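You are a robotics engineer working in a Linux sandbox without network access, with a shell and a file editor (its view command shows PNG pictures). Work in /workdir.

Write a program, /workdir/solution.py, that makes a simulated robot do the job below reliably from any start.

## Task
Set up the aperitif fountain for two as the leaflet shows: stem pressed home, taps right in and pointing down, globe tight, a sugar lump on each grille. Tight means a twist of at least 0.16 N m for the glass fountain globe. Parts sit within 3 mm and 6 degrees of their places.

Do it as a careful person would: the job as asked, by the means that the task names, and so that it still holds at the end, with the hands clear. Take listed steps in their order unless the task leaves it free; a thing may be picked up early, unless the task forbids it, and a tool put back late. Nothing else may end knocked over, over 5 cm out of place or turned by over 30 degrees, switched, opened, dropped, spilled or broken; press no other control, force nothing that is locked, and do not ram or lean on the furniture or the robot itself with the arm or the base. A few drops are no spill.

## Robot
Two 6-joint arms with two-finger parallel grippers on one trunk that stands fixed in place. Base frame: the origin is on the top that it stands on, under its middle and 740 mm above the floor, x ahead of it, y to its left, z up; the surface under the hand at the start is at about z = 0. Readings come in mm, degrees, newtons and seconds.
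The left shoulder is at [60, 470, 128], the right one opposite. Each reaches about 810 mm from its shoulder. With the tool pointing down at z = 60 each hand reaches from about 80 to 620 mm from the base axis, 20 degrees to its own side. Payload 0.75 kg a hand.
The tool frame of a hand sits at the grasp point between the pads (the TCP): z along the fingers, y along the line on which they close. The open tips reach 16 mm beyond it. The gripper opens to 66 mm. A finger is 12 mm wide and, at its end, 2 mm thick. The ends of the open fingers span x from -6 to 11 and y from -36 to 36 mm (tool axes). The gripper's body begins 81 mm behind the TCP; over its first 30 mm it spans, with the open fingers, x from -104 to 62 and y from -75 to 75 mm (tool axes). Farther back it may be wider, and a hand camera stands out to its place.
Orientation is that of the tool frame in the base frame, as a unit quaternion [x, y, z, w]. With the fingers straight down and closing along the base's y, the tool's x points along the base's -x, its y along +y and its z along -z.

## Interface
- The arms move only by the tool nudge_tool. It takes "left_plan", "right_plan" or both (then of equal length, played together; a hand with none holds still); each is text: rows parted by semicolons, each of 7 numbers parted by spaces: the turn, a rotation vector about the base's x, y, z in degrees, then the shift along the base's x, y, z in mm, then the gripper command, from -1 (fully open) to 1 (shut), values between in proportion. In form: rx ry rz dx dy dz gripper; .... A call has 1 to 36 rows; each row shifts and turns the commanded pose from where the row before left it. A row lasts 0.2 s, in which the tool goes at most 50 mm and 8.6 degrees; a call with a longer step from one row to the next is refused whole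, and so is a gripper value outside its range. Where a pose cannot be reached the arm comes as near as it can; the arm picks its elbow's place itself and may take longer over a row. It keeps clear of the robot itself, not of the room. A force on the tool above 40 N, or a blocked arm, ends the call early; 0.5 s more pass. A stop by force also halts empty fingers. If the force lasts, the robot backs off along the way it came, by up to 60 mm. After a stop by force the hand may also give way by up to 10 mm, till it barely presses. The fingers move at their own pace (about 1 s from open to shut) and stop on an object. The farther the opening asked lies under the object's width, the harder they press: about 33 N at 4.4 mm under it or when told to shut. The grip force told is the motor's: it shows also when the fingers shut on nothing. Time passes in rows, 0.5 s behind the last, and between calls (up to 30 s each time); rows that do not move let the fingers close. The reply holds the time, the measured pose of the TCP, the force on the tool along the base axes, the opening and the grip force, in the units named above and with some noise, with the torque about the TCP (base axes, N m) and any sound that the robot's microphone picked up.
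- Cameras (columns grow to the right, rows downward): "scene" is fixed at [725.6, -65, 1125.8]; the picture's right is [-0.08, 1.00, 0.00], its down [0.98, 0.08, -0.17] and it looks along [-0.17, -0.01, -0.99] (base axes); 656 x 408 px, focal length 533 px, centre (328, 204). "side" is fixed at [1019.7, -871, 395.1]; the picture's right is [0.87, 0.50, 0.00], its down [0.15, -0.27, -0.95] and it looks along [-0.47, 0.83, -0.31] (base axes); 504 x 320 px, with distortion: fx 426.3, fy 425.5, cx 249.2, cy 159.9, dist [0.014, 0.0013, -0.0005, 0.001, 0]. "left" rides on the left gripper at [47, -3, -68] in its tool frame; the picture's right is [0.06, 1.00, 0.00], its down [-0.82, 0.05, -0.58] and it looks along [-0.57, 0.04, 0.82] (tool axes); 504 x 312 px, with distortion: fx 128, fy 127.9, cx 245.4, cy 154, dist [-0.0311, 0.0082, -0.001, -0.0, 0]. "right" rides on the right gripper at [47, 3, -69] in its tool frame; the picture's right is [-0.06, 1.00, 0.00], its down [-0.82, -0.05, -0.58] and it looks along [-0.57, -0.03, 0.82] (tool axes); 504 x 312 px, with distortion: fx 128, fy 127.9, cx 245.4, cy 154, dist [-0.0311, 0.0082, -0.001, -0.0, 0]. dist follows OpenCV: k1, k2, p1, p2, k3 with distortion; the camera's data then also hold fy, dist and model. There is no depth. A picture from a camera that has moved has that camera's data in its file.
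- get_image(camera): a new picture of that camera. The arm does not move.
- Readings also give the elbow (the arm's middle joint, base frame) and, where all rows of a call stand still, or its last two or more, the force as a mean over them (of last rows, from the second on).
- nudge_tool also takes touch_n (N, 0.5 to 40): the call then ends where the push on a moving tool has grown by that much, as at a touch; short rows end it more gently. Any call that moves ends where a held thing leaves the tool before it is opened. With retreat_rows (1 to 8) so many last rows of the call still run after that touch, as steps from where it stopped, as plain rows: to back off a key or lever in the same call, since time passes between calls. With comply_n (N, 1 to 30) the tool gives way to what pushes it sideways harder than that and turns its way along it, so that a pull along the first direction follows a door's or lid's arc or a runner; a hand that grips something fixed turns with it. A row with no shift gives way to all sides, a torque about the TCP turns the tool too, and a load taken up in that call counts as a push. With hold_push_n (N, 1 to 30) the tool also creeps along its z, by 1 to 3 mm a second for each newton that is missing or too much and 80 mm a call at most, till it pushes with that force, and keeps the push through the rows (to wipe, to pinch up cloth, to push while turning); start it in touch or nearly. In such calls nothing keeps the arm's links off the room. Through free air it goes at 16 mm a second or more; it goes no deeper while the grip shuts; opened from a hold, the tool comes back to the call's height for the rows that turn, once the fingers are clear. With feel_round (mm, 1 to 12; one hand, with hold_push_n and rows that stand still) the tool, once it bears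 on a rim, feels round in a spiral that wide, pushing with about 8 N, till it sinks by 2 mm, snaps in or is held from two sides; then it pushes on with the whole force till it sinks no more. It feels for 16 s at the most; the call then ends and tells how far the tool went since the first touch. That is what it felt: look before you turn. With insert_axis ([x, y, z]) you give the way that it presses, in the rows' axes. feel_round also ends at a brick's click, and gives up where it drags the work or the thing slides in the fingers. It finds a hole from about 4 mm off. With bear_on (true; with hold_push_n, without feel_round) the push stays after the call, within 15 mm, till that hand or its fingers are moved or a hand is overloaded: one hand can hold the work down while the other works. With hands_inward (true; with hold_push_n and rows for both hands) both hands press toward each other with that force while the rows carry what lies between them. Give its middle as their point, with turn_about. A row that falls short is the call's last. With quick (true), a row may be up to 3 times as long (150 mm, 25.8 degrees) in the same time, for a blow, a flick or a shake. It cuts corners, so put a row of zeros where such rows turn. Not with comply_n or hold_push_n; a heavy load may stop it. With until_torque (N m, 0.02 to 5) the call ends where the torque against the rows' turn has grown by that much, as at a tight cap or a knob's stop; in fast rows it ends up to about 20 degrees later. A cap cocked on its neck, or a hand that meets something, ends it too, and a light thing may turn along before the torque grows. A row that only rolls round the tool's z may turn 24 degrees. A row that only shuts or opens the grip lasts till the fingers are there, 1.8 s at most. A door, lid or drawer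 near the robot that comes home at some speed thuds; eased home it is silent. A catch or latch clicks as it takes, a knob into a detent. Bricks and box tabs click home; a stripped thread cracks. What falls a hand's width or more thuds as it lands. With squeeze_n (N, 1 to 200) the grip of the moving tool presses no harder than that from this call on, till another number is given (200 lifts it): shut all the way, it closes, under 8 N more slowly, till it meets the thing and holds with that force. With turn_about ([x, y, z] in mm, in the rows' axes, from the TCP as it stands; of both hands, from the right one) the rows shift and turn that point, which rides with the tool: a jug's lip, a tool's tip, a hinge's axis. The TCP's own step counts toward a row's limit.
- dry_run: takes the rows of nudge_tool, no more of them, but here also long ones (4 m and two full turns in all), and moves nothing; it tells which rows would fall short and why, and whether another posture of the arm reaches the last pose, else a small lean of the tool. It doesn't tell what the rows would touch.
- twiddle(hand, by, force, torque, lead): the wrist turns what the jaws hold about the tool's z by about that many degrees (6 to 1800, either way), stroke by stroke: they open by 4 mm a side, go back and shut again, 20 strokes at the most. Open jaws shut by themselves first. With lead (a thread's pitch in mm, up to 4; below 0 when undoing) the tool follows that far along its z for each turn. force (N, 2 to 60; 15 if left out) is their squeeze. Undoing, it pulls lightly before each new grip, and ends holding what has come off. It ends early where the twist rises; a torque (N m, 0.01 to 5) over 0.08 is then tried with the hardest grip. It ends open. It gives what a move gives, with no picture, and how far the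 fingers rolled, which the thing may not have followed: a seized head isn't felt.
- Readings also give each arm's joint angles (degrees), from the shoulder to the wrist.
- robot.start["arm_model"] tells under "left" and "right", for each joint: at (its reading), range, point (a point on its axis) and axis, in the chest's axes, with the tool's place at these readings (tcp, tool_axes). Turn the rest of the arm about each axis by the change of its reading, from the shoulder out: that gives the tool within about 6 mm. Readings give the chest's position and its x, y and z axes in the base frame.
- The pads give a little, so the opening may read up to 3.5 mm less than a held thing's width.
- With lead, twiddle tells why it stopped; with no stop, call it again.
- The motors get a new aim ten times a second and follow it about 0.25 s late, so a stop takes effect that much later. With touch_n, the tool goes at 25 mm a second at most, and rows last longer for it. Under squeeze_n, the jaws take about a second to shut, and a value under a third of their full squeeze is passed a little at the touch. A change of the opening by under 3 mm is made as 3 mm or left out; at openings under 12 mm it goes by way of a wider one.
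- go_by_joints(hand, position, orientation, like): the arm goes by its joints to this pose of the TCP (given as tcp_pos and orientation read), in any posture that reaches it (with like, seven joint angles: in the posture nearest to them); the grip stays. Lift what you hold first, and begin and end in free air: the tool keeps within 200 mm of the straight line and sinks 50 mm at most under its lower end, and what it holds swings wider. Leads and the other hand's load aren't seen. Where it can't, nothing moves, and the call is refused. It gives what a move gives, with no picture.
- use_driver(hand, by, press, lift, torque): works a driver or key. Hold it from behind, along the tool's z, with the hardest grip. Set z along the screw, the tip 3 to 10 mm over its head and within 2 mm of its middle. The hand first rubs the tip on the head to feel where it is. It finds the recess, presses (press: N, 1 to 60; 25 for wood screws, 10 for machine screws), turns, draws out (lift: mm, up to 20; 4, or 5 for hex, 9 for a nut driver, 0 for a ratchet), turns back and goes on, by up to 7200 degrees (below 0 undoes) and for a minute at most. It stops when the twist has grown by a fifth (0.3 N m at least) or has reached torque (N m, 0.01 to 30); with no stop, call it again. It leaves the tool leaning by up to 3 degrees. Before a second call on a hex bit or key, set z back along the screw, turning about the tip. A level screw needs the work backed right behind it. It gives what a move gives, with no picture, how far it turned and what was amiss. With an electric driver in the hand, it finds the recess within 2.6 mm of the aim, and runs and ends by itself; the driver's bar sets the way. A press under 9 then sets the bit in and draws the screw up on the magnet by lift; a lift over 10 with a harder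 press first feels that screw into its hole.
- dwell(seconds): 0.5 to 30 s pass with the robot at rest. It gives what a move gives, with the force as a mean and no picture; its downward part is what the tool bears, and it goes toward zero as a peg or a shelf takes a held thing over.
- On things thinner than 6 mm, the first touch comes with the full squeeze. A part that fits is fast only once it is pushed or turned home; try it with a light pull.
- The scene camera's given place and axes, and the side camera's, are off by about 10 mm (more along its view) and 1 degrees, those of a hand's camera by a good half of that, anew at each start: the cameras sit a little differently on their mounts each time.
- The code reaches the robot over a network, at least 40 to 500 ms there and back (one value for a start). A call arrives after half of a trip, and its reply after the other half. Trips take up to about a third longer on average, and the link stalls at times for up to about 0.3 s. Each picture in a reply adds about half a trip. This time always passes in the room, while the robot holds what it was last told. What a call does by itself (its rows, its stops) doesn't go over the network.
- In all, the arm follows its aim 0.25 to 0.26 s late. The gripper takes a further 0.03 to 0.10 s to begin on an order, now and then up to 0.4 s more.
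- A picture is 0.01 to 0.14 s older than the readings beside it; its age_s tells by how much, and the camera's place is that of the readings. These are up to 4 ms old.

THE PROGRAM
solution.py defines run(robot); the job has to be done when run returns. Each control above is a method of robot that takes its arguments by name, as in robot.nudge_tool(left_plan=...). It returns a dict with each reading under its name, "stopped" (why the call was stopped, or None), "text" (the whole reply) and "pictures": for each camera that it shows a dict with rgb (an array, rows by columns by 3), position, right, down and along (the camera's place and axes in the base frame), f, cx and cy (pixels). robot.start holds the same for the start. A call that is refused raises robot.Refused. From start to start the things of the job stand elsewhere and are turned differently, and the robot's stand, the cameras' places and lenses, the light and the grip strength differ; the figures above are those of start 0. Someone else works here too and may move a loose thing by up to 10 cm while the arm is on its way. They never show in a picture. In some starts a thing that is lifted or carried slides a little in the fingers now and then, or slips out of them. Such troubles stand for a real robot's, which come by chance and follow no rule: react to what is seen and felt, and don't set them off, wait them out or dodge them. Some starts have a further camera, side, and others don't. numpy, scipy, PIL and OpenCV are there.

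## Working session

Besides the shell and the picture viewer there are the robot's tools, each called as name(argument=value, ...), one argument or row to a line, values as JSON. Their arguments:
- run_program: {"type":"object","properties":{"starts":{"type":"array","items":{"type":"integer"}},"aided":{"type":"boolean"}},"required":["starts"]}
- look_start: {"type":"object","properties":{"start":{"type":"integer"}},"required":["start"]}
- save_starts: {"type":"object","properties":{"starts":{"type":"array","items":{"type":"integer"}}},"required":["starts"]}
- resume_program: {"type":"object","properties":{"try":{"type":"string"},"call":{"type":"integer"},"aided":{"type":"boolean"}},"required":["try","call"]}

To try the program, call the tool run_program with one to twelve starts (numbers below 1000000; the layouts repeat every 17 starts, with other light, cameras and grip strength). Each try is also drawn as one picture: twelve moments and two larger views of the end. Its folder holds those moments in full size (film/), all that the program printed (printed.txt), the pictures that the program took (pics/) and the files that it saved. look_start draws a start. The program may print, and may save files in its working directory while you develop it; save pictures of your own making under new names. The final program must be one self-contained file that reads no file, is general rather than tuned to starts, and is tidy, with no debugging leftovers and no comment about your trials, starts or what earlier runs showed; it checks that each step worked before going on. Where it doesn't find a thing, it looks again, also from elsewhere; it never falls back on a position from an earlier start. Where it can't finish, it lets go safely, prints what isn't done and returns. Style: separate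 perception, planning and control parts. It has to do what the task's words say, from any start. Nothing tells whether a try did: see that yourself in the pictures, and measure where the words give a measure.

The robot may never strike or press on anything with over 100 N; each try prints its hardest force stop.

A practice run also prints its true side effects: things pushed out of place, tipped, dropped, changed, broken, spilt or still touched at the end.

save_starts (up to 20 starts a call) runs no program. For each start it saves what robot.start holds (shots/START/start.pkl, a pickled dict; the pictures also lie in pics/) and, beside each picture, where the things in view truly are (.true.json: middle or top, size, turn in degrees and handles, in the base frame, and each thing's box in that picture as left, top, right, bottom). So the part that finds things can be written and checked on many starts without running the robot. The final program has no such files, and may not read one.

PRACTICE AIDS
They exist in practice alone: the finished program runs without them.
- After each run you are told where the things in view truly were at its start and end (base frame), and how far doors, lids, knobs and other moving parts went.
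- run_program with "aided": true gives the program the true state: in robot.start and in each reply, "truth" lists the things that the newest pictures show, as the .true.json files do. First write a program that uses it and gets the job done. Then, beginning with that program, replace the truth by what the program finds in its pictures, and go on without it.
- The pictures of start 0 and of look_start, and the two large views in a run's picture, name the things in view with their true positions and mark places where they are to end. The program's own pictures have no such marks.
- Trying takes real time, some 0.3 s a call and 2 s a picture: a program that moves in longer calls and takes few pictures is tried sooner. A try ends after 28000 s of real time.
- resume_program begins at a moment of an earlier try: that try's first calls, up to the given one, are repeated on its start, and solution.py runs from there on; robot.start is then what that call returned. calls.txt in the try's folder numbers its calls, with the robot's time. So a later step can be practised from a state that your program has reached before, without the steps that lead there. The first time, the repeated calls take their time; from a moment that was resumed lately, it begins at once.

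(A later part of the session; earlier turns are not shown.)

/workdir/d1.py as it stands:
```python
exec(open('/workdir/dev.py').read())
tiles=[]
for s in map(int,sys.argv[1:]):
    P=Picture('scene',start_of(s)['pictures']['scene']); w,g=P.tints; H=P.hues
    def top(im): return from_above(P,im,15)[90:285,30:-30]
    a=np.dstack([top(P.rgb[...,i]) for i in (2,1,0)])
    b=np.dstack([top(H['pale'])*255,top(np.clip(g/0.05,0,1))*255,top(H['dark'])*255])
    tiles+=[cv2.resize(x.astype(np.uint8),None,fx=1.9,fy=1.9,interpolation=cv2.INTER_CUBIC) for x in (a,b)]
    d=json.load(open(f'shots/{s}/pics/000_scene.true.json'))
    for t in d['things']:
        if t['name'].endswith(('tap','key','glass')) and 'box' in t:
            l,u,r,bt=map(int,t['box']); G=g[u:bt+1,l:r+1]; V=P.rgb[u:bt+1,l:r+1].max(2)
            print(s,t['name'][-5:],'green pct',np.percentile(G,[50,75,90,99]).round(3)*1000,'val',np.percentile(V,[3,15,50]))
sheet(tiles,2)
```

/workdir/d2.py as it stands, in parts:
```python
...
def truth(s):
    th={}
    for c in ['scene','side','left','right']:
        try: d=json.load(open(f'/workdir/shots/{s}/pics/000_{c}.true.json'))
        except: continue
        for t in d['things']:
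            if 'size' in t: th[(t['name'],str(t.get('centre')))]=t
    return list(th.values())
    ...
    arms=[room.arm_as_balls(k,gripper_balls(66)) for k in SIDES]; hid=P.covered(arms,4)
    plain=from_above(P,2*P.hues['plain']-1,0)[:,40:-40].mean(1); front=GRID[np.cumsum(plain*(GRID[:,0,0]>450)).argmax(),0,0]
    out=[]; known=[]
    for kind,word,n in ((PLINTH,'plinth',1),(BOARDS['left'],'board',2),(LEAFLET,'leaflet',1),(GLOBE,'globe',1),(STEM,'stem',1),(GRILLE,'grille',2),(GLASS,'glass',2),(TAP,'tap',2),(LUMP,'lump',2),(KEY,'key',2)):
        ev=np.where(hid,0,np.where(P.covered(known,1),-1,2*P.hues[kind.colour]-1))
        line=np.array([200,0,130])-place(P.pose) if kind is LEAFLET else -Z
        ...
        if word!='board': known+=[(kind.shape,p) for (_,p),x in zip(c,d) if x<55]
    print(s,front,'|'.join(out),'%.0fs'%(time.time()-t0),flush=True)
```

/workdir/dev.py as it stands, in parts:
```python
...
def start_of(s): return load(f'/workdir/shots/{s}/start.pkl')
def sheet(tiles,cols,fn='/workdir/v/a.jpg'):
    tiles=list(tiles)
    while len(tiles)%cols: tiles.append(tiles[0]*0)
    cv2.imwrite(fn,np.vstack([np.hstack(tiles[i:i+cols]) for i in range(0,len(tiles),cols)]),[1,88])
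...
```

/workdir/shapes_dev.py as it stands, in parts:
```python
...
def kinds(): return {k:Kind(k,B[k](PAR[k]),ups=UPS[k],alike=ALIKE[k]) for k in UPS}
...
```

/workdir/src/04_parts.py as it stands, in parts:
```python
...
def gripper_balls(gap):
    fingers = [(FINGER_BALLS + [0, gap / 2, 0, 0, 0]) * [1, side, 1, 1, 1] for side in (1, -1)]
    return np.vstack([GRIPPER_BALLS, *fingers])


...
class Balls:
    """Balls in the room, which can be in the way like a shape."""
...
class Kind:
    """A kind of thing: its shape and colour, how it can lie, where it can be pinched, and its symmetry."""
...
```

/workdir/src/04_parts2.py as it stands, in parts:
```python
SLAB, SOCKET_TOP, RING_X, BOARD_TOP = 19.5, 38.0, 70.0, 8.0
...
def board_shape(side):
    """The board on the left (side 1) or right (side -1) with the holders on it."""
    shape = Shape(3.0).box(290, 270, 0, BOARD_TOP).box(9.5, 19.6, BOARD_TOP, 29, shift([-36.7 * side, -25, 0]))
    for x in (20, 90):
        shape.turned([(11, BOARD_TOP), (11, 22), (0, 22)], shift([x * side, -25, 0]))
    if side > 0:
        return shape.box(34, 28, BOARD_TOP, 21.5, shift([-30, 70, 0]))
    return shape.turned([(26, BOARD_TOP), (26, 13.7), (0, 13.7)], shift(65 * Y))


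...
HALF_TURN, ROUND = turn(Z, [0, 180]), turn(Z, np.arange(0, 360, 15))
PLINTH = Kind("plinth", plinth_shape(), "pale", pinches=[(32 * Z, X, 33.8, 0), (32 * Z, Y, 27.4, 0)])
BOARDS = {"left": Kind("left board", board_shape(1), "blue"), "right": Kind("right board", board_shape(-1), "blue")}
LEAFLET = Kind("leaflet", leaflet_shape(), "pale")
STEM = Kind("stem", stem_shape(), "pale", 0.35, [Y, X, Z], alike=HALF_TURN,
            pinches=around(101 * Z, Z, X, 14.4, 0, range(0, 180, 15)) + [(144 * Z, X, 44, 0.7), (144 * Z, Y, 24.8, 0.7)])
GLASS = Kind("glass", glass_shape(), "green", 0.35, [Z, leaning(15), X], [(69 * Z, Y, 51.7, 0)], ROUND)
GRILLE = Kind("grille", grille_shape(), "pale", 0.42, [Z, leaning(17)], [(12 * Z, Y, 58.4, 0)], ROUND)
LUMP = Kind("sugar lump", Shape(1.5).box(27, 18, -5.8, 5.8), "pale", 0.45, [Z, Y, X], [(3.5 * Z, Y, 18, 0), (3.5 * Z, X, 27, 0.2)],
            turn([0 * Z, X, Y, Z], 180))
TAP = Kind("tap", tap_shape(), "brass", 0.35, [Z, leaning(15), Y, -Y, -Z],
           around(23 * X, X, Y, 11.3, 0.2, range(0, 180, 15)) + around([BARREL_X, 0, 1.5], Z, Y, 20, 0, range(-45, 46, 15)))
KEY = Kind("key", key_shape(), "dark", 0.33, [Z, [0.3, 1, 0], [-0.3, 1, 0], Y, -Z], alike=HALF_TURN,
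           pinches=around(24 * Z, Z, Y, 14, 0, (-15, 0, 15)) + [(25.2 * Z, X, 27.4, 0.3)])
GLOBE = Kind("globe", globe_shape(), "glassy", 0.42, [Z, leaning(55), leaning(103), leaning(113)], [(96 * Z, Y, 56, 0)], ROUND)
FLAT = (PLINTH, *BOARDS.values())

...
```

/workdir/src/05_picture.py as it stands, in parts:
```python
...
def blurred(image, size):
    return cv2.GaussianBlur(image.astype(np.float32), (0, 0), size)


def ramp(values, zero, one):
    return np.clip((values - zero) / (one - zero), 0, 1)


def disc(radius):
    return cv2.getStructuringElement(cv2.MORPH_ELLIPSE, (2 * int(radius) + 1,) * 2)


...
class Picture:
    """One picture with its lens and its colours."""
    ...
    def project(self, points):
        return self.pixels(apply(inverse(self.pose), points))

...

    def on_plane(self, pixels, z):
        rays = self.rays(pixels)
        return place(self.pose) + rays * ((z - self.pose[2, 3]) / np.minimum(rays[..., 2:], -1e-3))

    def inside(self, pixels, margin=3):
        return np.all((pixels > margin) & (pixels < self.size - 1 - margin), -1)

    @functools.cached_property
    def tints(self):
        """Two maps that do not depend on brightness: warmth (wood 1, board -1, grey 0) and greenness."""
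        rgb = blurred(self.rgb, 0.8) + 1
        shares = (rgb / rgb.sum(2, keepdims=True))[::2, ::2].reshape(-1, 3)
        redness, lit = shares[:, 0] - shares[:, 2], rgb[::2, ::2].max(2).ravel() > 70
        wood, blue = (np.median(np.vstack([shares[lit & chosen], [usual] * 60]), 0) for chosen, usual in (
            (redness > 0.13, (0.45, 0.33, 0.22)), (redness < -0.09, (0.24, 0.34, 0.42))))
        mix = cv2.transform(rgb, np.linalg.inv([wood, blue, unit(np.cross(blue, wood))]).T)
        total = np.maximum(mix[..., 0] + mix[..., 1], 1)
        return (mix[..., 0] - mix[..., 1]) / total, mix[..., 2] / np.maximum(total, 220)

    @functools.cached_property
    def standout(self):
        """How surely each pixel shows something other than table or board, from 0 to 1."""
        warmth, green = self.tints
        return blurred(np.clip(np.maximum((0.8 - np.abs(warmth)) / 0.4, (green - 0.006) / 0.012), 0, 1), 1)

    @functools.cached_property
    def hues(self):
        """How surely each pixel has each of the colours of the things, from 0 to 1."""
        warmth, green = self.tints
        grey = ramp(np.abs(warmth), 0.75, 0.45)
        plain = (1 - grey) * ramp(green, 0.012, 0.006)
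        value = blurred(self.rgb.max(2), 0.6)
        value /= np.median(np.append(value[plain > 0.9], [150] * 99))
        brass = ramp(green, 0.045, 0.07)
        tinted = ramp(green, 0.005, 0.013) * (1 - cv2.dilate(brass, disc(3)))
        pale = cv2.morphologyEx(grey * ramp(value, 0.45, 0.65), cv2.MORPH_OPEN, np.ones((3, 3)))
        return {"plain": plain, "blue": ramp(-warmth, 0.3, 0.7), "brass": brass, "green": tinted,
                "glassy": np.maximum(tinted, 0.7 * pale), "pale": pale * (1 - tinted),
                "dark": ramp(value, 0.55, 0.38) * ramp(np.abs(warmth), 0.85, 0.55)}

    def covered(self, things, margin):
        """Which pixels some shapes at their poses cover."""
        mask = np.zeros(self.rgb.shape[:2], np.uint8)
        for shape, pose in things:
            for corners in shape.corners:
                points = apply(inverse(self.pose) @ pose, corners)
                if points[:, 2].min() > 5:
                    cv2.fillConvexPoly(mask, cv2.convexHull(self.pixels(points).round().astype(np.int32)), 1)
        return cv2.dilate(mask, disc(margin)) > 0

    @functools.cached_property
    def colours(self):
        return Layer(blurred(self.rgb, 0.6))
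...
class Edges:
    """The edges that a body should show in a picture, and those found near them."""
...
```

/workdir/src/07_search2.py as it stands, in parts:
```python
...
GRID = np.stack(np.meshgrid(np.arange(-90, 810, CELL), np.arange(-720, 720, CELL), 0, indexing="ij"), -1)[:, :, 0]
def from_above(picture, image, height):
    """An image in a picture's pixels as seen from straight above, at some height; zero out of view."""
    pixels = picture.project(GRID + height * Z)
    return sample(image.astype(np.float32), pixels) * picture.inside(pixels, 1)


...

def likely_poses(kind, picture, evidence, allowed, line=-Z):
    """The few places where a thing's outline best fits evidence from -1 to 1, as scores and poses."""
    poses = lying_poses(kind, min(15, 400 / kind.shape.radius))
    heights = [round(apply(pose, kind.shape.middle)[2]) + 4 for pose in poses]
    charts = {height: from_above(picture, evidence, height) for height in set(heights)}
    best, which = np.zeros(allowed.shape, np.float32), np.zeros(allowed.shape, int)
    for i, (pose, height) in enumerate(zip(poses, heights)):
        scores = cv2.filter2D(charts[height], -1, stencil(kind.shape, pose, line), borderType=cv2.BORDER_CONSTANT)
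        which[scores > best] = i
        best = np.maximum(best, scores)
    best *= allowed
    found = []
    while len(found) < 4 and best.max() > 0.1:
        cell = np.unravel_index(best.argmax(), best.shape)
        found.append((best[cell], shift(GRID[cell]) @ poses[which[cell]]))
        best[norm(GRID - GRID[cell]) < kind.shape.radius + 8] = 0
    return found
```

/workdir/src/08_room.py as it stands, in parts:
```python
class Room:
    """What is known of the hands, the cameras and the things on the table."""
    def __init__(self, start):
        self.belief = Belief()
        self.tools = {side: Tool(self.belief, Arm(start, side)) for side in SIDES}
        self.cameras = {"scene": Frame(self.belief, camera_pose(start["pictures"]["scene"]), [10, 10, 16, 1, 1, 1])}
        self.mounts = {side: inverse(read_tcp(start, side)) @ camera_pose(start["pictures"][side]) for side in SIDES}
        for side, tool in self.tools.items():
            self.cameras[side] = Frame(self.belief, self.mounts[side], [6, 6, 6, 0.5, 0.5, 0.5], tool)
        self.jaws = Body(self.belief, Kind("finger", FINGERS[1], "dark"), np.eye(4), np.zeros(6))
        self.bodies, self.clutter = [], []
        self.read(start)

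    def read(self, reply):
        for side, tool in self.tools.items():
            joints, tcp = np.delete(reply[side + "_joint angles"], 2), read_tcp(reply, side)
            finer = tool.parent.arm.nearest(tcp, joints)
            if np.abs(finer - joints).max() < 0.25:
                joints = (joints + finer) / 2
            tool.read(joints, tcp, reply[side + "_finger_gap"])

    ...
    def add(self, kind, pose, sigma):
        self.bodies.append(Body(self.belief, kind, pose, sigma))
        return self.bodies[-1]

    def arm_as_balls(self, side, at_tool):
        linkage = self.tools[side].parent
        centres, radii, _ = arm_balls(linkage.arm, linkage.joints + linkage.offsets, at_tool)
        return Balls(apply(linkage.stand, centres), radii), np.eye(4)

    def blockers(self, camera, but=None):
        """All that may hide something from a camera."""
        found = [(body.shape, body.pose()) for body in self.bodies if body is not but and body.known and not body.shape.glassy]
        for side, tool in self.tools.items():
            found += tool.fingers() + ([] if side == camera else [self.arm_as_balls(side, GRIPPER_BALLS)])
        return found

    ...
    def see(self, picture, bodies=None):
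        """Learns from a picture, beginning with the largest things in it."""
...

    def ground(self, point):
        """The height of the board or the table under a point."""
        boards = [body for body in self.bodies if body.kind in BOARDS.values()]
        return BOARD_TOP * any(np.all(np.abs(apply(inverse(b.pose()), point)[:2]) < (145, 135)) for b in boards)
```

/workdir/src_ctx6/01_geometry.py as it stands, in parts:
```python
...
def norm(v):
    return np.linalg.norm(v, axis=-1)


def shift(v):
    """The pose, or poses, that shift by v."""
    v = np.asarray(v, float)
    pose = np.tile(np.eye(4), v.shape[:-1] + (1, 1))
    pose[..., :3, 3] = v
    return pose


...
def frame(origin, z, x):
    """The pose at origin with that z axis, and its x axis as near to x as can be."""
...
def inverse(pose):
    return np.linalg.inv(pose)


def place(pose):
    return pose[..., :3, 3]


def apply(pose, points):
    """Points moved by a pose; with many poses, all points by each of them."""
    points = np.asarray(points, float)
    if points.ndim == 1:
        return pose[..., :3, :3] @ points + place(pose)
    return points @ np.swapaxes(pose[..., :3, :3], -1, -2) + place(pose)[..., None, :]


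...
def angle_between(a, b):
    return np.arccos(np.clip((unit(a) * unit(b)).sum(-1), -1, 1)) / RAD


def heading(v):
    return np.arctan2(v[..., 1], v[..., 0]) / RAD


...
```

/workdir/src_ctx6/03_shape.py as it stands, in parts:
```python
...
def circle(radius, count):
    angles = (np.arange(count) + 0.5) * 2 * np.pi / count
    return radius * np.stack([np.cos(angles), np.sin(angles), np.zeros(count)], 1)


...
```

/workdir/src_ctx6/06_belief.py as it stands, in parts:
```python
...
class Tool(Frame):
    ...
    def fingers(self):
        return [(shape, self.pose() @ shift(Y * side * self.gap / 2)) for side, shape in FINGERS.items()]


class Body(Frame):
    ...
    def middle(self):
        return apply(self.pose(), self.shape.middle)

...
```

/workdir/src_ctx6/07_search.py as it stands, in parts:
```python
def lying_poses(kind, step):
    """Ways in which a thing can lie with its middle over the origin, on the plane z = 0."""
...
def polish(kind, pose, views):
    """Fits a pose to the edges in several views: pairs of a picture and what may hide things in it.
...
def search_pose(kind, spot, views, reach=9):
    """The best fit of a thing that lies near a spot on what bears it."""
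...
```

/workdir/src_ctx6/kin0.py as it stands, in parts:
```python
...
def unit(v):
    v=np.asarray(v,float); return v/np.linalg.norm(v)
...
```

View /workdir/v/a.jpg

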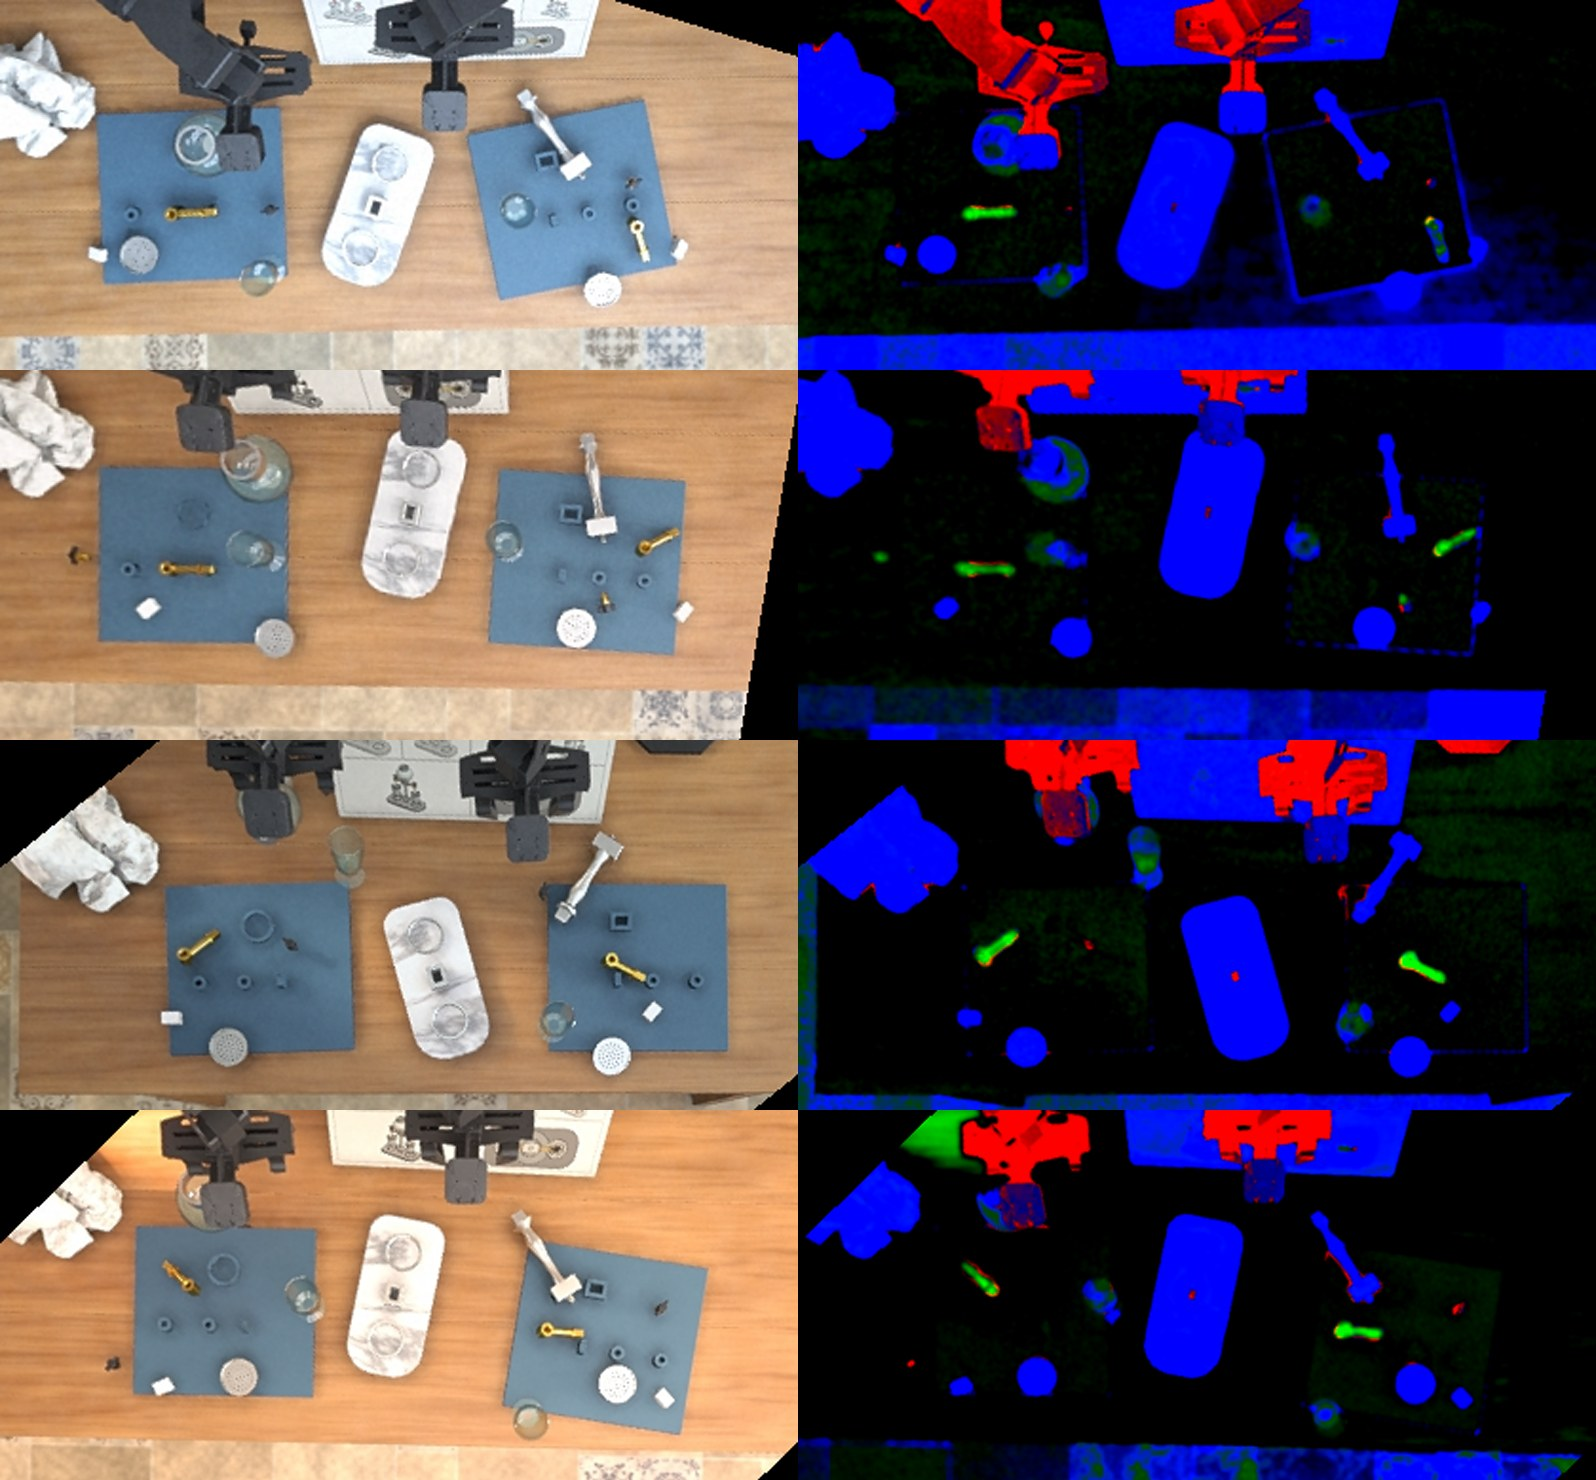

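```bash
cd /workdir; python3 - <<'E'
s=open('src/05_picture.py').read()
a=s.index('    @functools.cached_property\n    def tints'); b=s.index('    def covered(')
s=s[:a]+'''    @functools.cached_property
    def tints(self):
        """Each pixel as a mix of the wood and the board near it: warmth (wood 1, board -1), greenness, brightness."""
        rgb = blurred(self.rgb, 0.7) + 1
        small = rgb[::4, ::4]
        redness = (small[..., 0] - small[..., 2]) / small.sum(2)
        grounds = []
        for chosen, usual in ((redness > 0.13, (170, 125, 83)), (redness < -0.09, (72, 102, 126))):
            colour = np.median(np.vstack([small[chosen & (small.max(2) > 70)], [usual] * 15]), 0)
            alike = (angle_between(small, colour) < 4) & (np.abs(norm(small) / norm(colour) - 1) < 0.35)
            weights = cv2.erode(alike.astype(np.uint8), disc(1))[..., None]
            local = (blurred(small * weights, 6) + 0.02 * colour) / (blurred(weights, 6)[..., None] + 0.02)
            grounds.append(cv2.resize(local.astype(np.float32), self.size))
        wood, blue = grounds
        normal = unit(np.cross(blue, wood))
        warm, cold, green = ((rgb * axis).sum(2) for axis in (np.cross(normal, blue), np.cross(wood, normal), normal))
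        total = np.maximum(warm + cold, 1)
        maps = (warm - cold) / total, green / np.maximum(rgb.sum(2), 220), total / norm(np.cross(blue, wood))
        return [m.astype(np.float32) for m in maps]

    @functools.cached_property
    def standout(self):
        """How surely each pixel shows something other than table or board, from 0 to 1."""
        warmth, green, _ = self.tints
        return blurred(np.maximum(ramp(np.abs(warmth), 0.8, 0.4), ramp(green, 0.006, 0.018)), 1)

    @functools.cached_property
    def hues(self):
        """How surely each pixel has each of the colours of the things, from 0 to 1."""
        warmth, green, brightness = self.tints
        pale = cv2.morphologyEx(ramp(np.abs(warmth), 0.8, 0.5) * ramp(brightness, 0.5, 0.7), cv2.MORPH_OPEN, np.ones((3, 3)))
        brass, tinted = ramp(green, 0.015, 0.03), ramp(green, 0.003, 0.008)
        dark = ramp(brightness, 0.8, 0.6) * ramp(warmth, -0.9, -0.7)
        return {"blue": ramp(warmth, -0.3, -0.7), "pale": pale * ramp(green, 0.014, 0.006),
                "brass": np.maximum(brass, 0.6 * np.maximum(pale, tinted)), "green": np.maximum(tinted, 0.7 * pale),
                "dark": np.maximum(dark, 0.8 * brass)}

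'''+s[b:]
open('src/05_picture.py','w').write(s)
s=open('src/04_parts2.py').read().replace('"glassy", 0.42','"green", 0.42'); open('src/04_parts2.py','w').write(s)
s=open('d2.py').read().replace("2*P.hues['plain']-1","1-2*np.minimum(2*P.standout,1)").replace("(GLOBE,'globe',1),(STEM,'stem',1),(GRILLE,'grille',2),(GLASS,'glass',2),(TAP,'tap',2)","(GRILLE,'grille',2),(STEM,'stem',1),(GLOBE,'globe',1),(TAP,'tap',2),(GLASS,'glass',2)")
s=s.replace("print(s,front,'|'.join(out)","print(s,int(front),'|'.join(out[2:])").replace("ev=np.where(hid,0,np.where(P.covered(known,1),-1,2*P.hues[kind.colour]-1))","ev=np.where(hid|P.covered(known,2),-0.6,2*P.hues[kind.colour]-1)")
open('d2.py','w').write(s)
s=open('d1.py').read().replace("w,g=P.tints","w,g,v=P.tints").replace("top(np.clip(g/0.05,0,1))","top(np.clip(g/0.025,0,1))").replace("print(","(lambda *a:0)(")
open('d1.py','w').write(s)
E
python3 d1.py 13 20 22 26; (python3 d2.py "range(0,17)" > v/o1.txt &  python3 d2.py "range(17,34)" > v/o2.txt; wait); cat v/o1.txt v/o2.txt
```

```text
0 696 leaf 38 (33)|gril 90 75 (56)|stem 87 (61)|glob (43) (33)|tap 88 82 (33)|glas 75 69 (38)|lump 93 82 (74)|key 69 (68) 67 17s
1 705 leaf 34 (30)|gril 97 92 (60)|stem 88 (59)|glob 84 (38)|tap 87 76 (36)|glas 85 84 (46)|lump 82 78 (63)|key (73) 62 (57) 15s
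2 717 leaf 44 (35)|gril 94 86 (67)|stem 90 (64)|glob 77 (51)|tap 80 71 36|glas 80 79 (36)|lump 96 (74) (65)|key (79) 70 66 13s
3 702 leaf 48 (30)|gril 95 90 (62)|stem 92 (57)|glob 77 (32)|tap 83 79 39|glas 66 60 (48)|lump 92 82 (64)|key 75 (69) 60 15s
4 687 leaf 50 (32)|gril 93 91 (66)|stem 88 (78)|glob 80 (38)|tap 84 74 (36)|glas 76 73 (40)|lump 85 71 (68)|key (78) 73 69 18s
5 726 leaf 46 (39)|gril 95 84 (64)|stem 88 (80)|glob 78 (46)|tap 85 81 36|glas 79 79 (37)|lump 90 88 (62)|key (79) 70 66 15s
6 708 leaf 69 (40)|gril 97 82 (65)|stem 89 (70)|glob 72 (34)|tap 79 79 (38)|glas 82 78 (42)|lump 89 88 (67)|key (79) 74 (57) 13s
7 702 leaf (42) 42|gril 96 89 (52)|stem 85 (65)|glob (36) (36)|tap 82 78 (37)|glas 85 62 (49)|lump 86 78 (68)|key (69) (61) 57 17s
8 717 leaf 37 (28)|gril 96 88 (66)|stem 90 (61)|glob 79 (41)|tap 86 85 (39)|glas 81 70 (41)|lump 83 78 (73)|key (80) 74 (61) 14s
9 711 leaf 65 (35)|gril 96 84 (61)|stem 91 (73)|glob 66 (35)|tap 87 80 (38)|glas 72 61 (46)|lump 90 67 (66)|key 78 (67) (49) 14s
10 735 leaf 55 (31)|gril 96 94 (72)|stem 89 (65)|glob 83 (41)|tap 86 84 (42)|glas 84 76 (43)|lump 91 89 (72)|key (77) (77) (67) 13s
11 711 leaf 58 (38)|gril 91 77 (66)|stem (85) (64)|glob (34) (32)|tap 86 84 41|glas 77 (60) 56|lump 95 89 (78)|key 68 68 (58) 12s
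12 726 leaf 48 (29)|gril 96 95 (64)|stem 86 (62)|glob 74 (37)|tap 82 76 (43)|glas 69 66 (37)|lump 98 94 (73)|key 75 71 (64) 14s
13 699 leaf (38) 36|gril 96 (60) (49)|stem 91 (60)|glob 58 (38)|tap 83 54 (37)|glas 73 68 (40)|lump 87 76 (67)|key (63) (62) (59) 12s
14 693 leaf (40) (31)|gril 91 87 (64)|stem 88 (66)|glob 75 (33)|tap 80 80 (38)|glas 79 70 (37)|lump 79 67 (53)|key 83 (65) 61 12s
15 702 leaf 41 (30)|gril 97 95 (61)|stem 85 (70)|glob 72 (41)|tap 85 72 (41)|glas 76 63 (40)|lump 93 89 (70)|key (80) (60) (59) 13s
16 723 leaf 63 (36)|gril 90 90 (57)|stem 86 (66)|glob 76 (49)|tap 77 69 (40)|glas 77 58 (38)|lump 83 80 (69)|key 81 72 (69) 15s
17 735 leaf (38) 37|gril 95 89 (56)|stem 86 (79)|glob 67 (45)|tap 86 79 (39)|glas 76 74 (38)|lump 88 77 (73)|key (75) (70) 70 18s
18 732 leaf 48 (39)|gril 96 94 (59)|stem 90 (56)|glob 75 (33)|tap 86 86 (38)|glas 74 71 (40)|lump 85 82 (69)|key (74) (65) 61 22s
19 738 leaf 47 (35)|gril 98 88 (70)|stem 89 (61)|glob 79 (50)|tap 85 73 (40)|glas 80 78 (45)|lump 97 88 (72)|key (77) 72 68 20s
20 678 leaf (54) (41)|gril 87 82 (60)|stem 90 (62)|glob 42 (33)|tap 73 (63) (36)|glas 67 65 (43)|lump 80 80 (50)|key 62 (60) (60) 16s
21 708 leaf 53 (34)|gril 93 93 (63)|stem 91 (79)|glob 61 (36)|tap 83 82 (41)|glas 84 79 (38)|lump 85 81 (71)|key 68 (55) 52 14s
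22 735 leaf 39 (23)|gril 94 94 (63)|stem 88 (67)|glob (45) (39)|tap 88 82 39|glas 77 76 (42)|lump 93 81 (69)|key (77) (72) (70) 13s
23 705 leaf 42 (26)|gril 97 91 (61)|stem 93 (66)|glob 47 (32)|tap 75 71 (40)|glas 69 62 (40)|lump 94 83 (75)|key (65) 58 (50) 14s
24 693 leaf 46 (32)|gril 97 93 (54)|stem 85 (57)|glob (36) (36)|tap 88 81 (40)|glas 74 61 (41)|lump 90 80 (56)|key (72) (58) 56 15s
25 687 leaf 57 (31)|gril 96 90 (56)|stem 78 (61)|glob 73 (35)|tap 88 87 (39)|glas 83 64 (39)|lump 90 80 (72)|key (77) 67 (58) 13s
26 705 leaf 47 (27)|gril 94 91 (59)|stem 88 (65)|glob (38) (37)|tap 86 70 (43)|glas 77 69 (48)|lump 85 84 (71)|key 76 (71) (68) 13s
27 711 leaf 37 (31)|gril 96 89 (57)|stem 89 (60)|glob 62 (34)|tap 90 87 39|glas 82 74 (46)|lump 95 91 (56)|key (75) (56) 55 16s
28 705 leaf 53 (35)|gril 91 90 (58)|stem 83 (77)|glob 81 (35)|tap 85 79 (42)|glas 66 61 (45)|lump 93 92 (72)|key (73) 67 (65) 14s
29 714 leaf 61 (33)|gril 96 91 (61)|stem 85 (61)|glob 59 (36)|tap 82 80 (36)|glas 72 69 (41)|lump 96 94 (72)|key (78) 70 63 13s
30 708 leaf 54 (27)|gril 95 88 (54)|stem 88 (64)|glob 63 (37)|tap 80 80 (35)|glas 79 66 (44)|lump 88 85 (59)|key (74) 68 66 12s
31 738 leaf 45 (35)|gril 95 95 (63)|stem 91 (67)|glob 78 (34)|tap 86 73 (41)|glas 72 66 (43)|lump 86 80 (70)|key (76) 67 62 15s
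32 726 leaf 62 (33)|gril 98 93 (56)|stem 86 (75)|glob 71 (43)|tap 77 66 (44)|glas 72 65 (49)|lump 93 83 (73)|key (70) 61 60 17s
33 741 leaf 84 (33)|gril 90 84 (59)|stem 85 (65)|glob 74 (45)|tap 88 77 39|glas 77 62 (38)|lump 84 76 (74)|key (77) 71 (62) 14s
```

View /workdir/v/a.jpg

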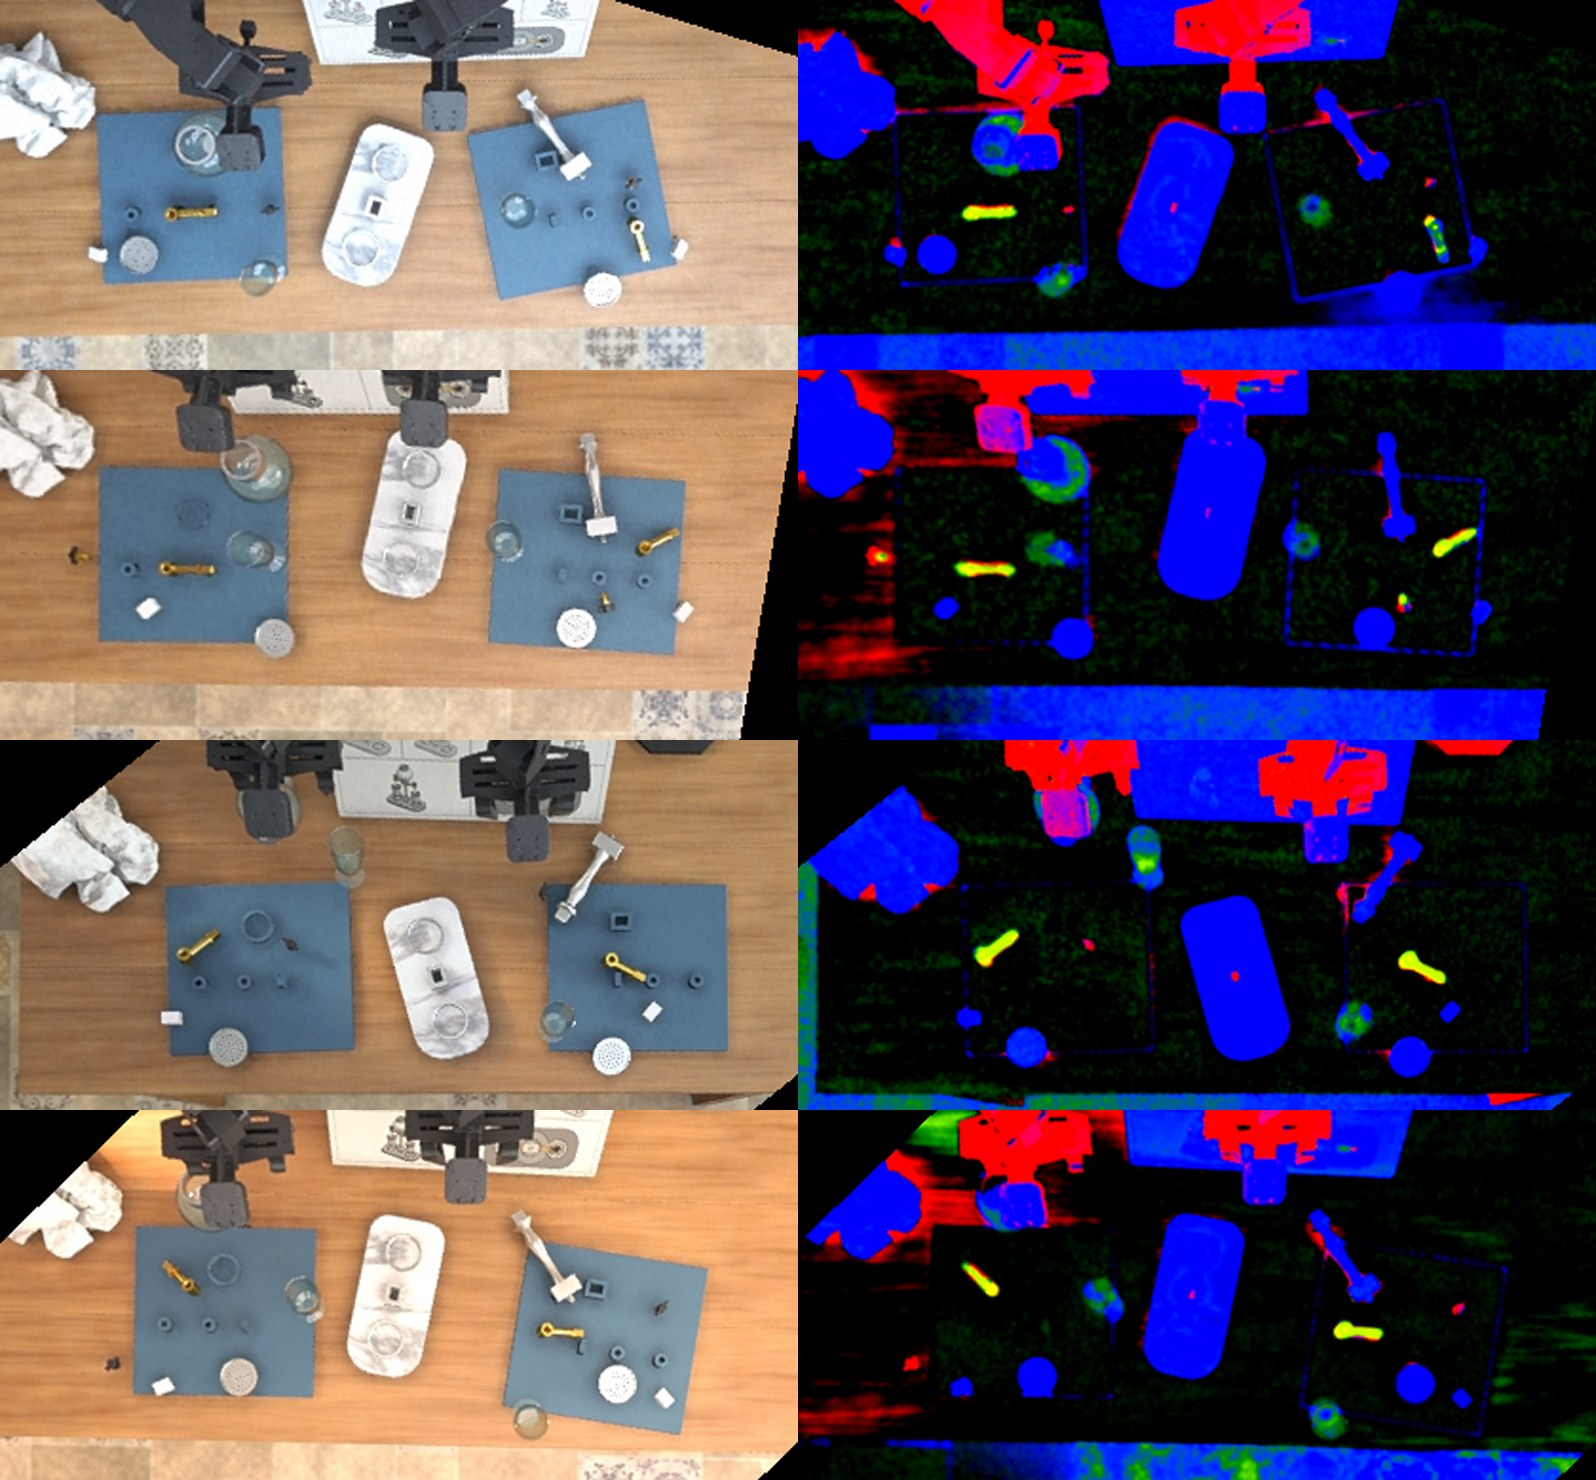

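```bash
cd /workdir; python3 - <<'E'
def sub(fn,a,b,n=1):
    s=open(fn).read(); assert a in s,(fn,a); open(fn,'w').write(s.replace(a,b,n))
sub('src/05_picture.py','ramp(warmth, -0.9, -0.7)','ramp(np.abs(warmth), 0.9, 0.7)')
sub('src/05_picture.py','angle_between(small, colour) < 4) & (np.abs(norm(small) / norm(colour) - 1) < 0.35)','angle_between(small, colour) < 4.5) & (np.abs(np.log(norm(small) / norm(colour))) < 0.6)')
s=open('src/08_room.py').read()
a=s.index('    def ground(')
s=s[:a]+'''    def of_kind(self, *kinds):
        return [body for body in self.bodies if body.kind in kinds]

    def ground(self, points):
        """The height of the board or the table under points."""
        heights = np.zeros(np.shape(points)[:-1])
        for board in self.of_kind(*BOARDS):
            heights[np.all(np.abs(apply(inverse(board.pose()), points)[..., :2]) < (145, 135), -1)] = BOARD_TOP
        return heights


class Finder:
    """Seeks things all over the table in one picture, leaving out what is accounted for."""

    def __init__(self, room, picture):
        self.room, self.picture = room, picture
        picture.pose = room.cameras[picture.camera].pose()
        arms = [room.arm_as_balls(side, gripper_balls(tool.gap)) for side, tool in room.tools.items() if side != picture.camera]
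        self.hidden = picture.covered(arms, 9) | picture.covered(sum((tool.fingers() for tool in room.tools.values()), []), 4)
        self.views = [(picture, room.blockers(picture.camera))]

    def evidence(self, hue, hidden=-0.6):
        known = [(body.shape, body.pose()) for body in self.room.bodies if body.known and body.kind not in BOARDS]
        taken = self.picture.covered(known + self.room.clutter, 2)
        return np.where(self.hidden, hidden, np.where(taken, -0.6, 2 * hue - 1))

    def table_front(self):
        """How far ahead the table reaches."""
        plain = from_above(self.picture, 1 - 2 * np.minimum(2 * self.picture.standout, 1), 0)[:, 40:-40].mean(1)
        return GRID[np.cumsum(plain * (GRID[:, 0, 0] > 450)).argmax(), 0, 0]

    def on_table(self):
        return (GRID[..., 0] > 190) & (GRID[..., 0] < self.room.front + 10)

    def flat_things(self, kinds, count):
        """The kinds and poses of large flat things that look alike at first sight, as they do when turned round."""
        found = []
        for score, pose in likely_poses(kinds[0], self.picture, self.evidence(self.picture.hues[kinds[0].colour], 0), self.on_table()):
            if score > 0.6 and len(found) < count:
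                fits = [(kind, *polish(kind, pose @ turned, self.views)) for kind in kinds for turned in HALF_TURN]
                kind, pose, *_ = max(fits, key=lambda fit: fit[-1])
                found.append((kind, frame(self.picture.on_plane(self.picture.project(place(pose)), 0), Z, pose[:3, 0])))
        return found

    def leaflet(self):
        between_the_arms = (GRID[..., 0] < 330) & (np.abs(GRID[..., 1]) < 330)
        line = [200, 0, 130] - place(self.picture.pose)
        return likely_poses(LEAFLET, self.picture, self.evidence(self.picture.hues["pale"], 0), between_the_arms, line)[0][1]

    def clutter(self):
        """Balls over all that is too large to be a part."""
        unknown = (from_above(self.picture, self.evidence(self.picture.standout), 40) > 0) & (GRID[..., 0] < self.room.front - 40)
        cores = cv2.erode((unknown & self.on_table()).astype(np.uint8), disc(62 / CELL), borderValue=0)
        spots = GRID[::8, ::8][(unknown & (cv2.dilate(cores, disc(100 / CELL)) > 0))[::8, ::8]]
        return [(Balls(np.vstack([spots + 25 * Z, spots + 70 * Z]), np.full(2 * len(spots), 28)), np.eye(4))] if len(spots) else []

    def part(self, kind, shunned=()):
        """The likeliest pose of a part, away from spots where it was sought in vain; None if none is likely."""
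        allowed = self.on_table()
        for spot in shunned:
            allowed &= norm((GRID - spot)[..., :2]) > 22
        likely = likely_poses(kind, self.picture, self.evidence(self.picture.hues[kind.colour]), allowed)
        best = (0, None)
        for score, pose in likely:
            if score > max(0.42, likely[0][0] - 0.15):
                spot = apply(pose, kind.shape.middle) * [1, 1, 0]
                pose, _, _, merit = search_pose(kind, spot + Z * self.room.ground(spot), self.views, 3)
                best = max(best, (score + merit / 2, pose), key=lambda found: found[0])
        return best[1]
'''
s=s.replace("        self.bodies, self.clutter = [], []\n","        self.bodies, self.clutter, self.front = [], [], None\n")
open('src/08_room.py','w').write(s)
sub('src/04_parts2.py','BOARDS = {"left": Kind("left board", board_shape(1), "blue"), "right": Kind("right board", board_shape(-1), "blue")}','BOARDS = (Kind("stem board", board_shape(1), "blue"), Kind("globe board", board_shape(-1), "blue"))')
sub('src/04_parts2.py','*BOARDS.values()','*BOARDS')
sub('src/04_parts2.py','"""The board on the left (side 1) or right (side -1) with the holders on it."""','"""The board for the stem (side 1) or for the globe (side -1) with the holders on it."""')
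E
cat > d3.py <<'E'
exec(open('/workdir/d2.py').read().split("if __name__")[0])
def survey(room,P):
    f=Finder(room,P); room.front=f.table_front()
    for kind,pose in f.flat_things([PLINTH],1)+f.flat_things(BOARDS,2): room.add(kind,pose,[30,30,.1,.05,.05,2])
    room.add(LEAFLET,f.leaflet(),np.zeros(6)); room.clutter=f.clutter(); room.see(P)
    for kind in (GRILLE,GRILLE,STEM,GLOBE,TAP,TAP,GLASS,GLASS,LUMP,LUMP,KEY,KEY):
        pose=f.part(kind)
        if pose is not None: room.add(kind,pose,[3]*6)
def draw(room,P,fn=None,k=2):
    im=cv2.resize(np.clip(P.rgb[...,::-1],0,255).astype(np.uint8),None,fx=k,fy=k,interpolation=cv2.INTER_CUBIC)
    for b in room.bodies:
        for p in Edges(P,b.shape,b.pose(),spacing=2.5).pixels: cv2.circle(im,(int(((p[0]+.5)*k-.5)*16),int(((p[1]+.5)*k-.5)*16)),12,(255,0,255),-1,cv2.LINE_AA,4)
    for c,_ in room.clutter:
        for p in P.project(c.centres): cv2.circle(im,(int(p[0]*k),int(p[1]*k)),2,(0,0,255),-1)
    return im
if __name__=='__main__':
  for s in eval(sys.argv[1]):
    st=start_of(s); room=Room(st); P=Picture('scene',st['pictures']['scene']); T=truth(s)+truth((s+17)%34); t0=time.time(); survey(room,P); out=[]
    pl=room.of_kind(PLINTH)[0]; off=pl.middle()-[t for t in T if 'plinth' in t['name']][0]['centre']
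    for b in room.bodies:
        w=b.kind.name.split()[-1]
        tt=[t for t in T if (t['name'].startswith('board') and t['name'].endswith(b.kind.name.split()[0]) if w=='board' else t['name'].endswith(w) and not t['name'].startswith('board'))]
        m=place(b.pose()@shift(-96*X)) if w=='leaflet' else b.middle()
        t=min(tt,key=lambda t:norm((m-off-t['centre'])[:2])); d=norm((m-off-t['centre'])[:2]); dy=(heading(b.pose()[:3,0])-t['yaw']+(90 if w=='leaflet' else 0)+180)%360-180
        tilt=angle_between(b.pose()[:3,2],Z)
        if d>18 or (w in('plinth','board','leaflet') and abs(dy)>4): out.append('%s d%d yaw%d'%(w,d,dy))
        elif w in('stem','globe','glass') and abs(tilt-t['tilt'])>25: out.append('(%s tilt %d/%d)'%(w,tilt,t['tilt']))
    print(s,len(room.bodies),'clutter',len(room.clutter),off.round(0),out,'%.0fs'%(time.time()-t0),flush=True)
    cv2.imwrite('v/s%d.jpg'%s,draw(room,P),[1,85])
E
export OMP_NUM_THREADS=1 OPENBLAS_NUM_THREADS=1; (python3 d3.py "range(0,17)" > v/o1.txt &  python3 d3.py "range(17,34)" > v/o2.txt; wait); cat v/o1.txt v/o2.txt
```

```text
0 15 clutter 1 [-14.  -8.  -0.] ['leaflet d11 yaw179', 'globe d377 yaw132'] 25s
1 16 clutter 1 [-0. 23.  0.] ['leaflet d101 yaw-1'] 28s
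17 16 clutter 1 [ 8. -5. -0.] ['leaflet d15 yaw177'] 23s
18 16 clutter 1 [13. 10. -0.] ['leaflet d23 yaw0'] 29sTraceback (most recent call last):
  File "/workdir/d3.py", line 24, in <module>
    t=min(tt,key=lambda t:norm((m-off-t['centre'])[:2])); d=norm((m-off-t['centre'])[:2]); dy=(heading(b.pose()[:3,0])-t['yaw']+(90 if w=='leaflet' else 0)+180)%360-180
ValueError: min() iterable argument is empty
Traceback (most recent call last):
  File "/workdir/d3.py", line 24, in <module>
    t=min(tt,key=lambda t:norm((m-off-t['centre'])[:2])); d=norm((m-off-t['centre'])[:2]); dy=(heading(b.pose()[:3,0])-t['yaw']+(90 if w=='leaflet' else 0)+180)%360-180
ValueError: min() iterable argument is empty
```

```bash
cd /workdir; python3 - <<'E'
def sub(fn,a,b,n=1):
    s=open(fn).read(); assert a in s,(fn,a); open(fn,'w').write(s.replace(a,b,n))
sub('src/07_search2.py','''def likely_poses(kind, picture, evidence, allowed, line=-Z):
    """The few places where a thing's outline best fits evidence from -1 to 1, as scores and poses."""
    poses = lying_poses(kind, min(15, 400 / kind.shape.radius))
''','''def likely_poses(kind, picture, evidence, allowed, poses=None, line=-Z):
    """The few places where a thing's outline best fits evidence from -1 to 1, as scores and poses."""
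    poses = poses or lying_poses(kind, min(20, 700 / kind.shape.radius))
''')
sub('src/08_room.py','''        between_the_arms = (GRID[..., 0] < 330) & (np.abs(GRID[..., 1]) < 330)
        line = [200, 0, 130] - place(self.picture.pose)
        return likely_poses(LEAFLET, self.picture, self.evidence(self.picture.hues["pale"], 0), between_the_arms, line)[0][1]
''','''        """The pose of the leaflet, which stands between the arms and faces the work."""
        between_the_arms = (GRID[..., 0] < 330) & (np.abs(GRID[..., 1]) < 330)
        facing = [pose for pose in lying_poses(LEAFLET, 2) if pose[0, 0] > 0.8]
        evidence = self.evidence(self.picture.hues["pale"], 0.3)
        found = likely_poses(LEAFLET, self.picture, evidence, between_the_arms, facing, [200, 0, 130] - place(self.picture.pose))
        return found[0][1]
''')
sub('d3.py',"        t=min(tt,","        if not tt: continue\n        t=min(tt,")
E
export OMP_NUM_THREADS=1 OPENBLAS_NUM_THREADS=1; (python3 d3.py "range(0,17)" > v/o1.txt &  python3 d3.py "range(17,34)" > v/o2.txt; wait); cat v/o1.txt v/o2.txt
```

```text
0 15 clutter 1 [-14.  -8.  -0.] ['leaflet d28 yaw-17', 'globe d376 yaw45'] 14s
1 16 clutter 1 [ 0. 22.  0.] ['leaflet d101 yaw-2', 'stem d38 yaw168', 'key d299 yaw-104'] 18s
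2 16 clutter 1 [17. 12. -0.] ['leaflet d35 yaw-2'] 17s
3 16 clutter 1 [-7. -2. -0.] ['leaflet d29 yaw-1'] 17s
4 16 clutter 1 [-16.   8.  -0.] ['leaflet d31 yaw0'] 16s
5 16 clutter 1 [ 8. -1.  0.] ['leaflet d24 yaw1'] 19s
6 16 clutter 1 [ 4. 19. -0.] ['leaflet d35 yaw-3'] 17s
7 15 clutter 1 [-2.  1. -0.] ['leaflet d12 yaw-8'] 18s
8 16 clutter 1 [ 4. -3. -0.] ['leaflet d21 yaw2', 'key d156 yaw-27'] 18s
9 16 clutter 1 [ 1. -4. -0.] ['leaflet d27 yaw0'] 17s
10 16 clutter 1 [19.  2. -0.] [] 18s
11 15 clutter 0 [-5. -3. -0.] ['leaflet d28 yaw5', 'stem d55 yaw0', '(glass tilt 17/92)'] 17s
12 16 clutter 1 [ 9.  3. -0.] [] 18s
13 14 clutter 1 [ 2. -9.  0.] ['leaflet d30 yaw-3'] 16s
14 16 clutter 1 [-5.  3. -0.] ['leaflet d54 yaw-6'] 17s
15 16 clutter 1 [-1.  2. -0.] ['leaflet d45 yaw0'] 16s
16 16 clutter 1 [ 7.  5. -0.] [] 13s
17 16 clutter 1 [ -3. -39.  -0.] ['board d575 yaw-82', 'leaflet d82 yaw7', 'lump d19 yaw-5', 'key d18 yaw-1'] 17s
18 16 clutter 1 [13. 12. -0.] ['leaflet d29 yaw-10'] 19s
19 16 clutter 1 [16. 13. -0.] [] 18s
20 14 clutter 1 [-27.  -1.  -0.] ['leaflet d82 yaw-1'] 16s
21 16 clutter 0 [ 0. -0. -0.] ['leaflet d26 yaw-2'] 17s
22 16 clutter 1 [17. -9. -0.] ['leaflet d24 yaw3', 'globe d150 yaw-45', 'glass d545 yaw81'] 18s
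23 15 clutter 1 [-1.  6. -0.] ['leaflet d75 yaw1', 'glass d293 yaw74'] 17s
24 15 clutter 1 [-7. -1. -0.] ['leaflet d14 yaw6'] 18s
25 16 clutter 1 [-12.   7.   0.] ['leaflet d33 yaw8', 'stem d69 yaw7'] 17s
26 15 clutter 0 [-2.  8. -0.] ['leaflet d22 yaw-2'] 16s
27 16 clutter 1 [ 5. 12. -0.] ['leaflet d32 yaw18'] 19s
28 16 clutter 1 [ 4. -1. -0.] ['leaflet d41 yaw1', 'stem d70 yaw9', 'key d214 yaw46'] 21s
29 16 clutter 1 [ 5.  7. -0.] ['leaflet d23 yaw7'] 18s
30 16 clutter 1 [-1.  2. -0.] ['leaflet d18 yaw-1'] 18s
31 16 clutter 1 [14. 10.  0.] ['leaflet d19 yaw2'] 14s
32 16 clutter 1 [ 14. -14.  -0.] ['leaflet d36 yaw0'] 16s
33 16 clutter 1 [24. 12. -0.] [] 15s
```

```bash
cd /workdir; python3 - <<'E'
exec(open('/workdir/dev.py').read())
sheet([cv2.resize(cv2.imread('v/s%d.jpg'%s),(820,510),interpolation=cv2.INTER_AREA) for s in (1,17,20,25,27,13)],2)
E
```

```text
(no output)
```

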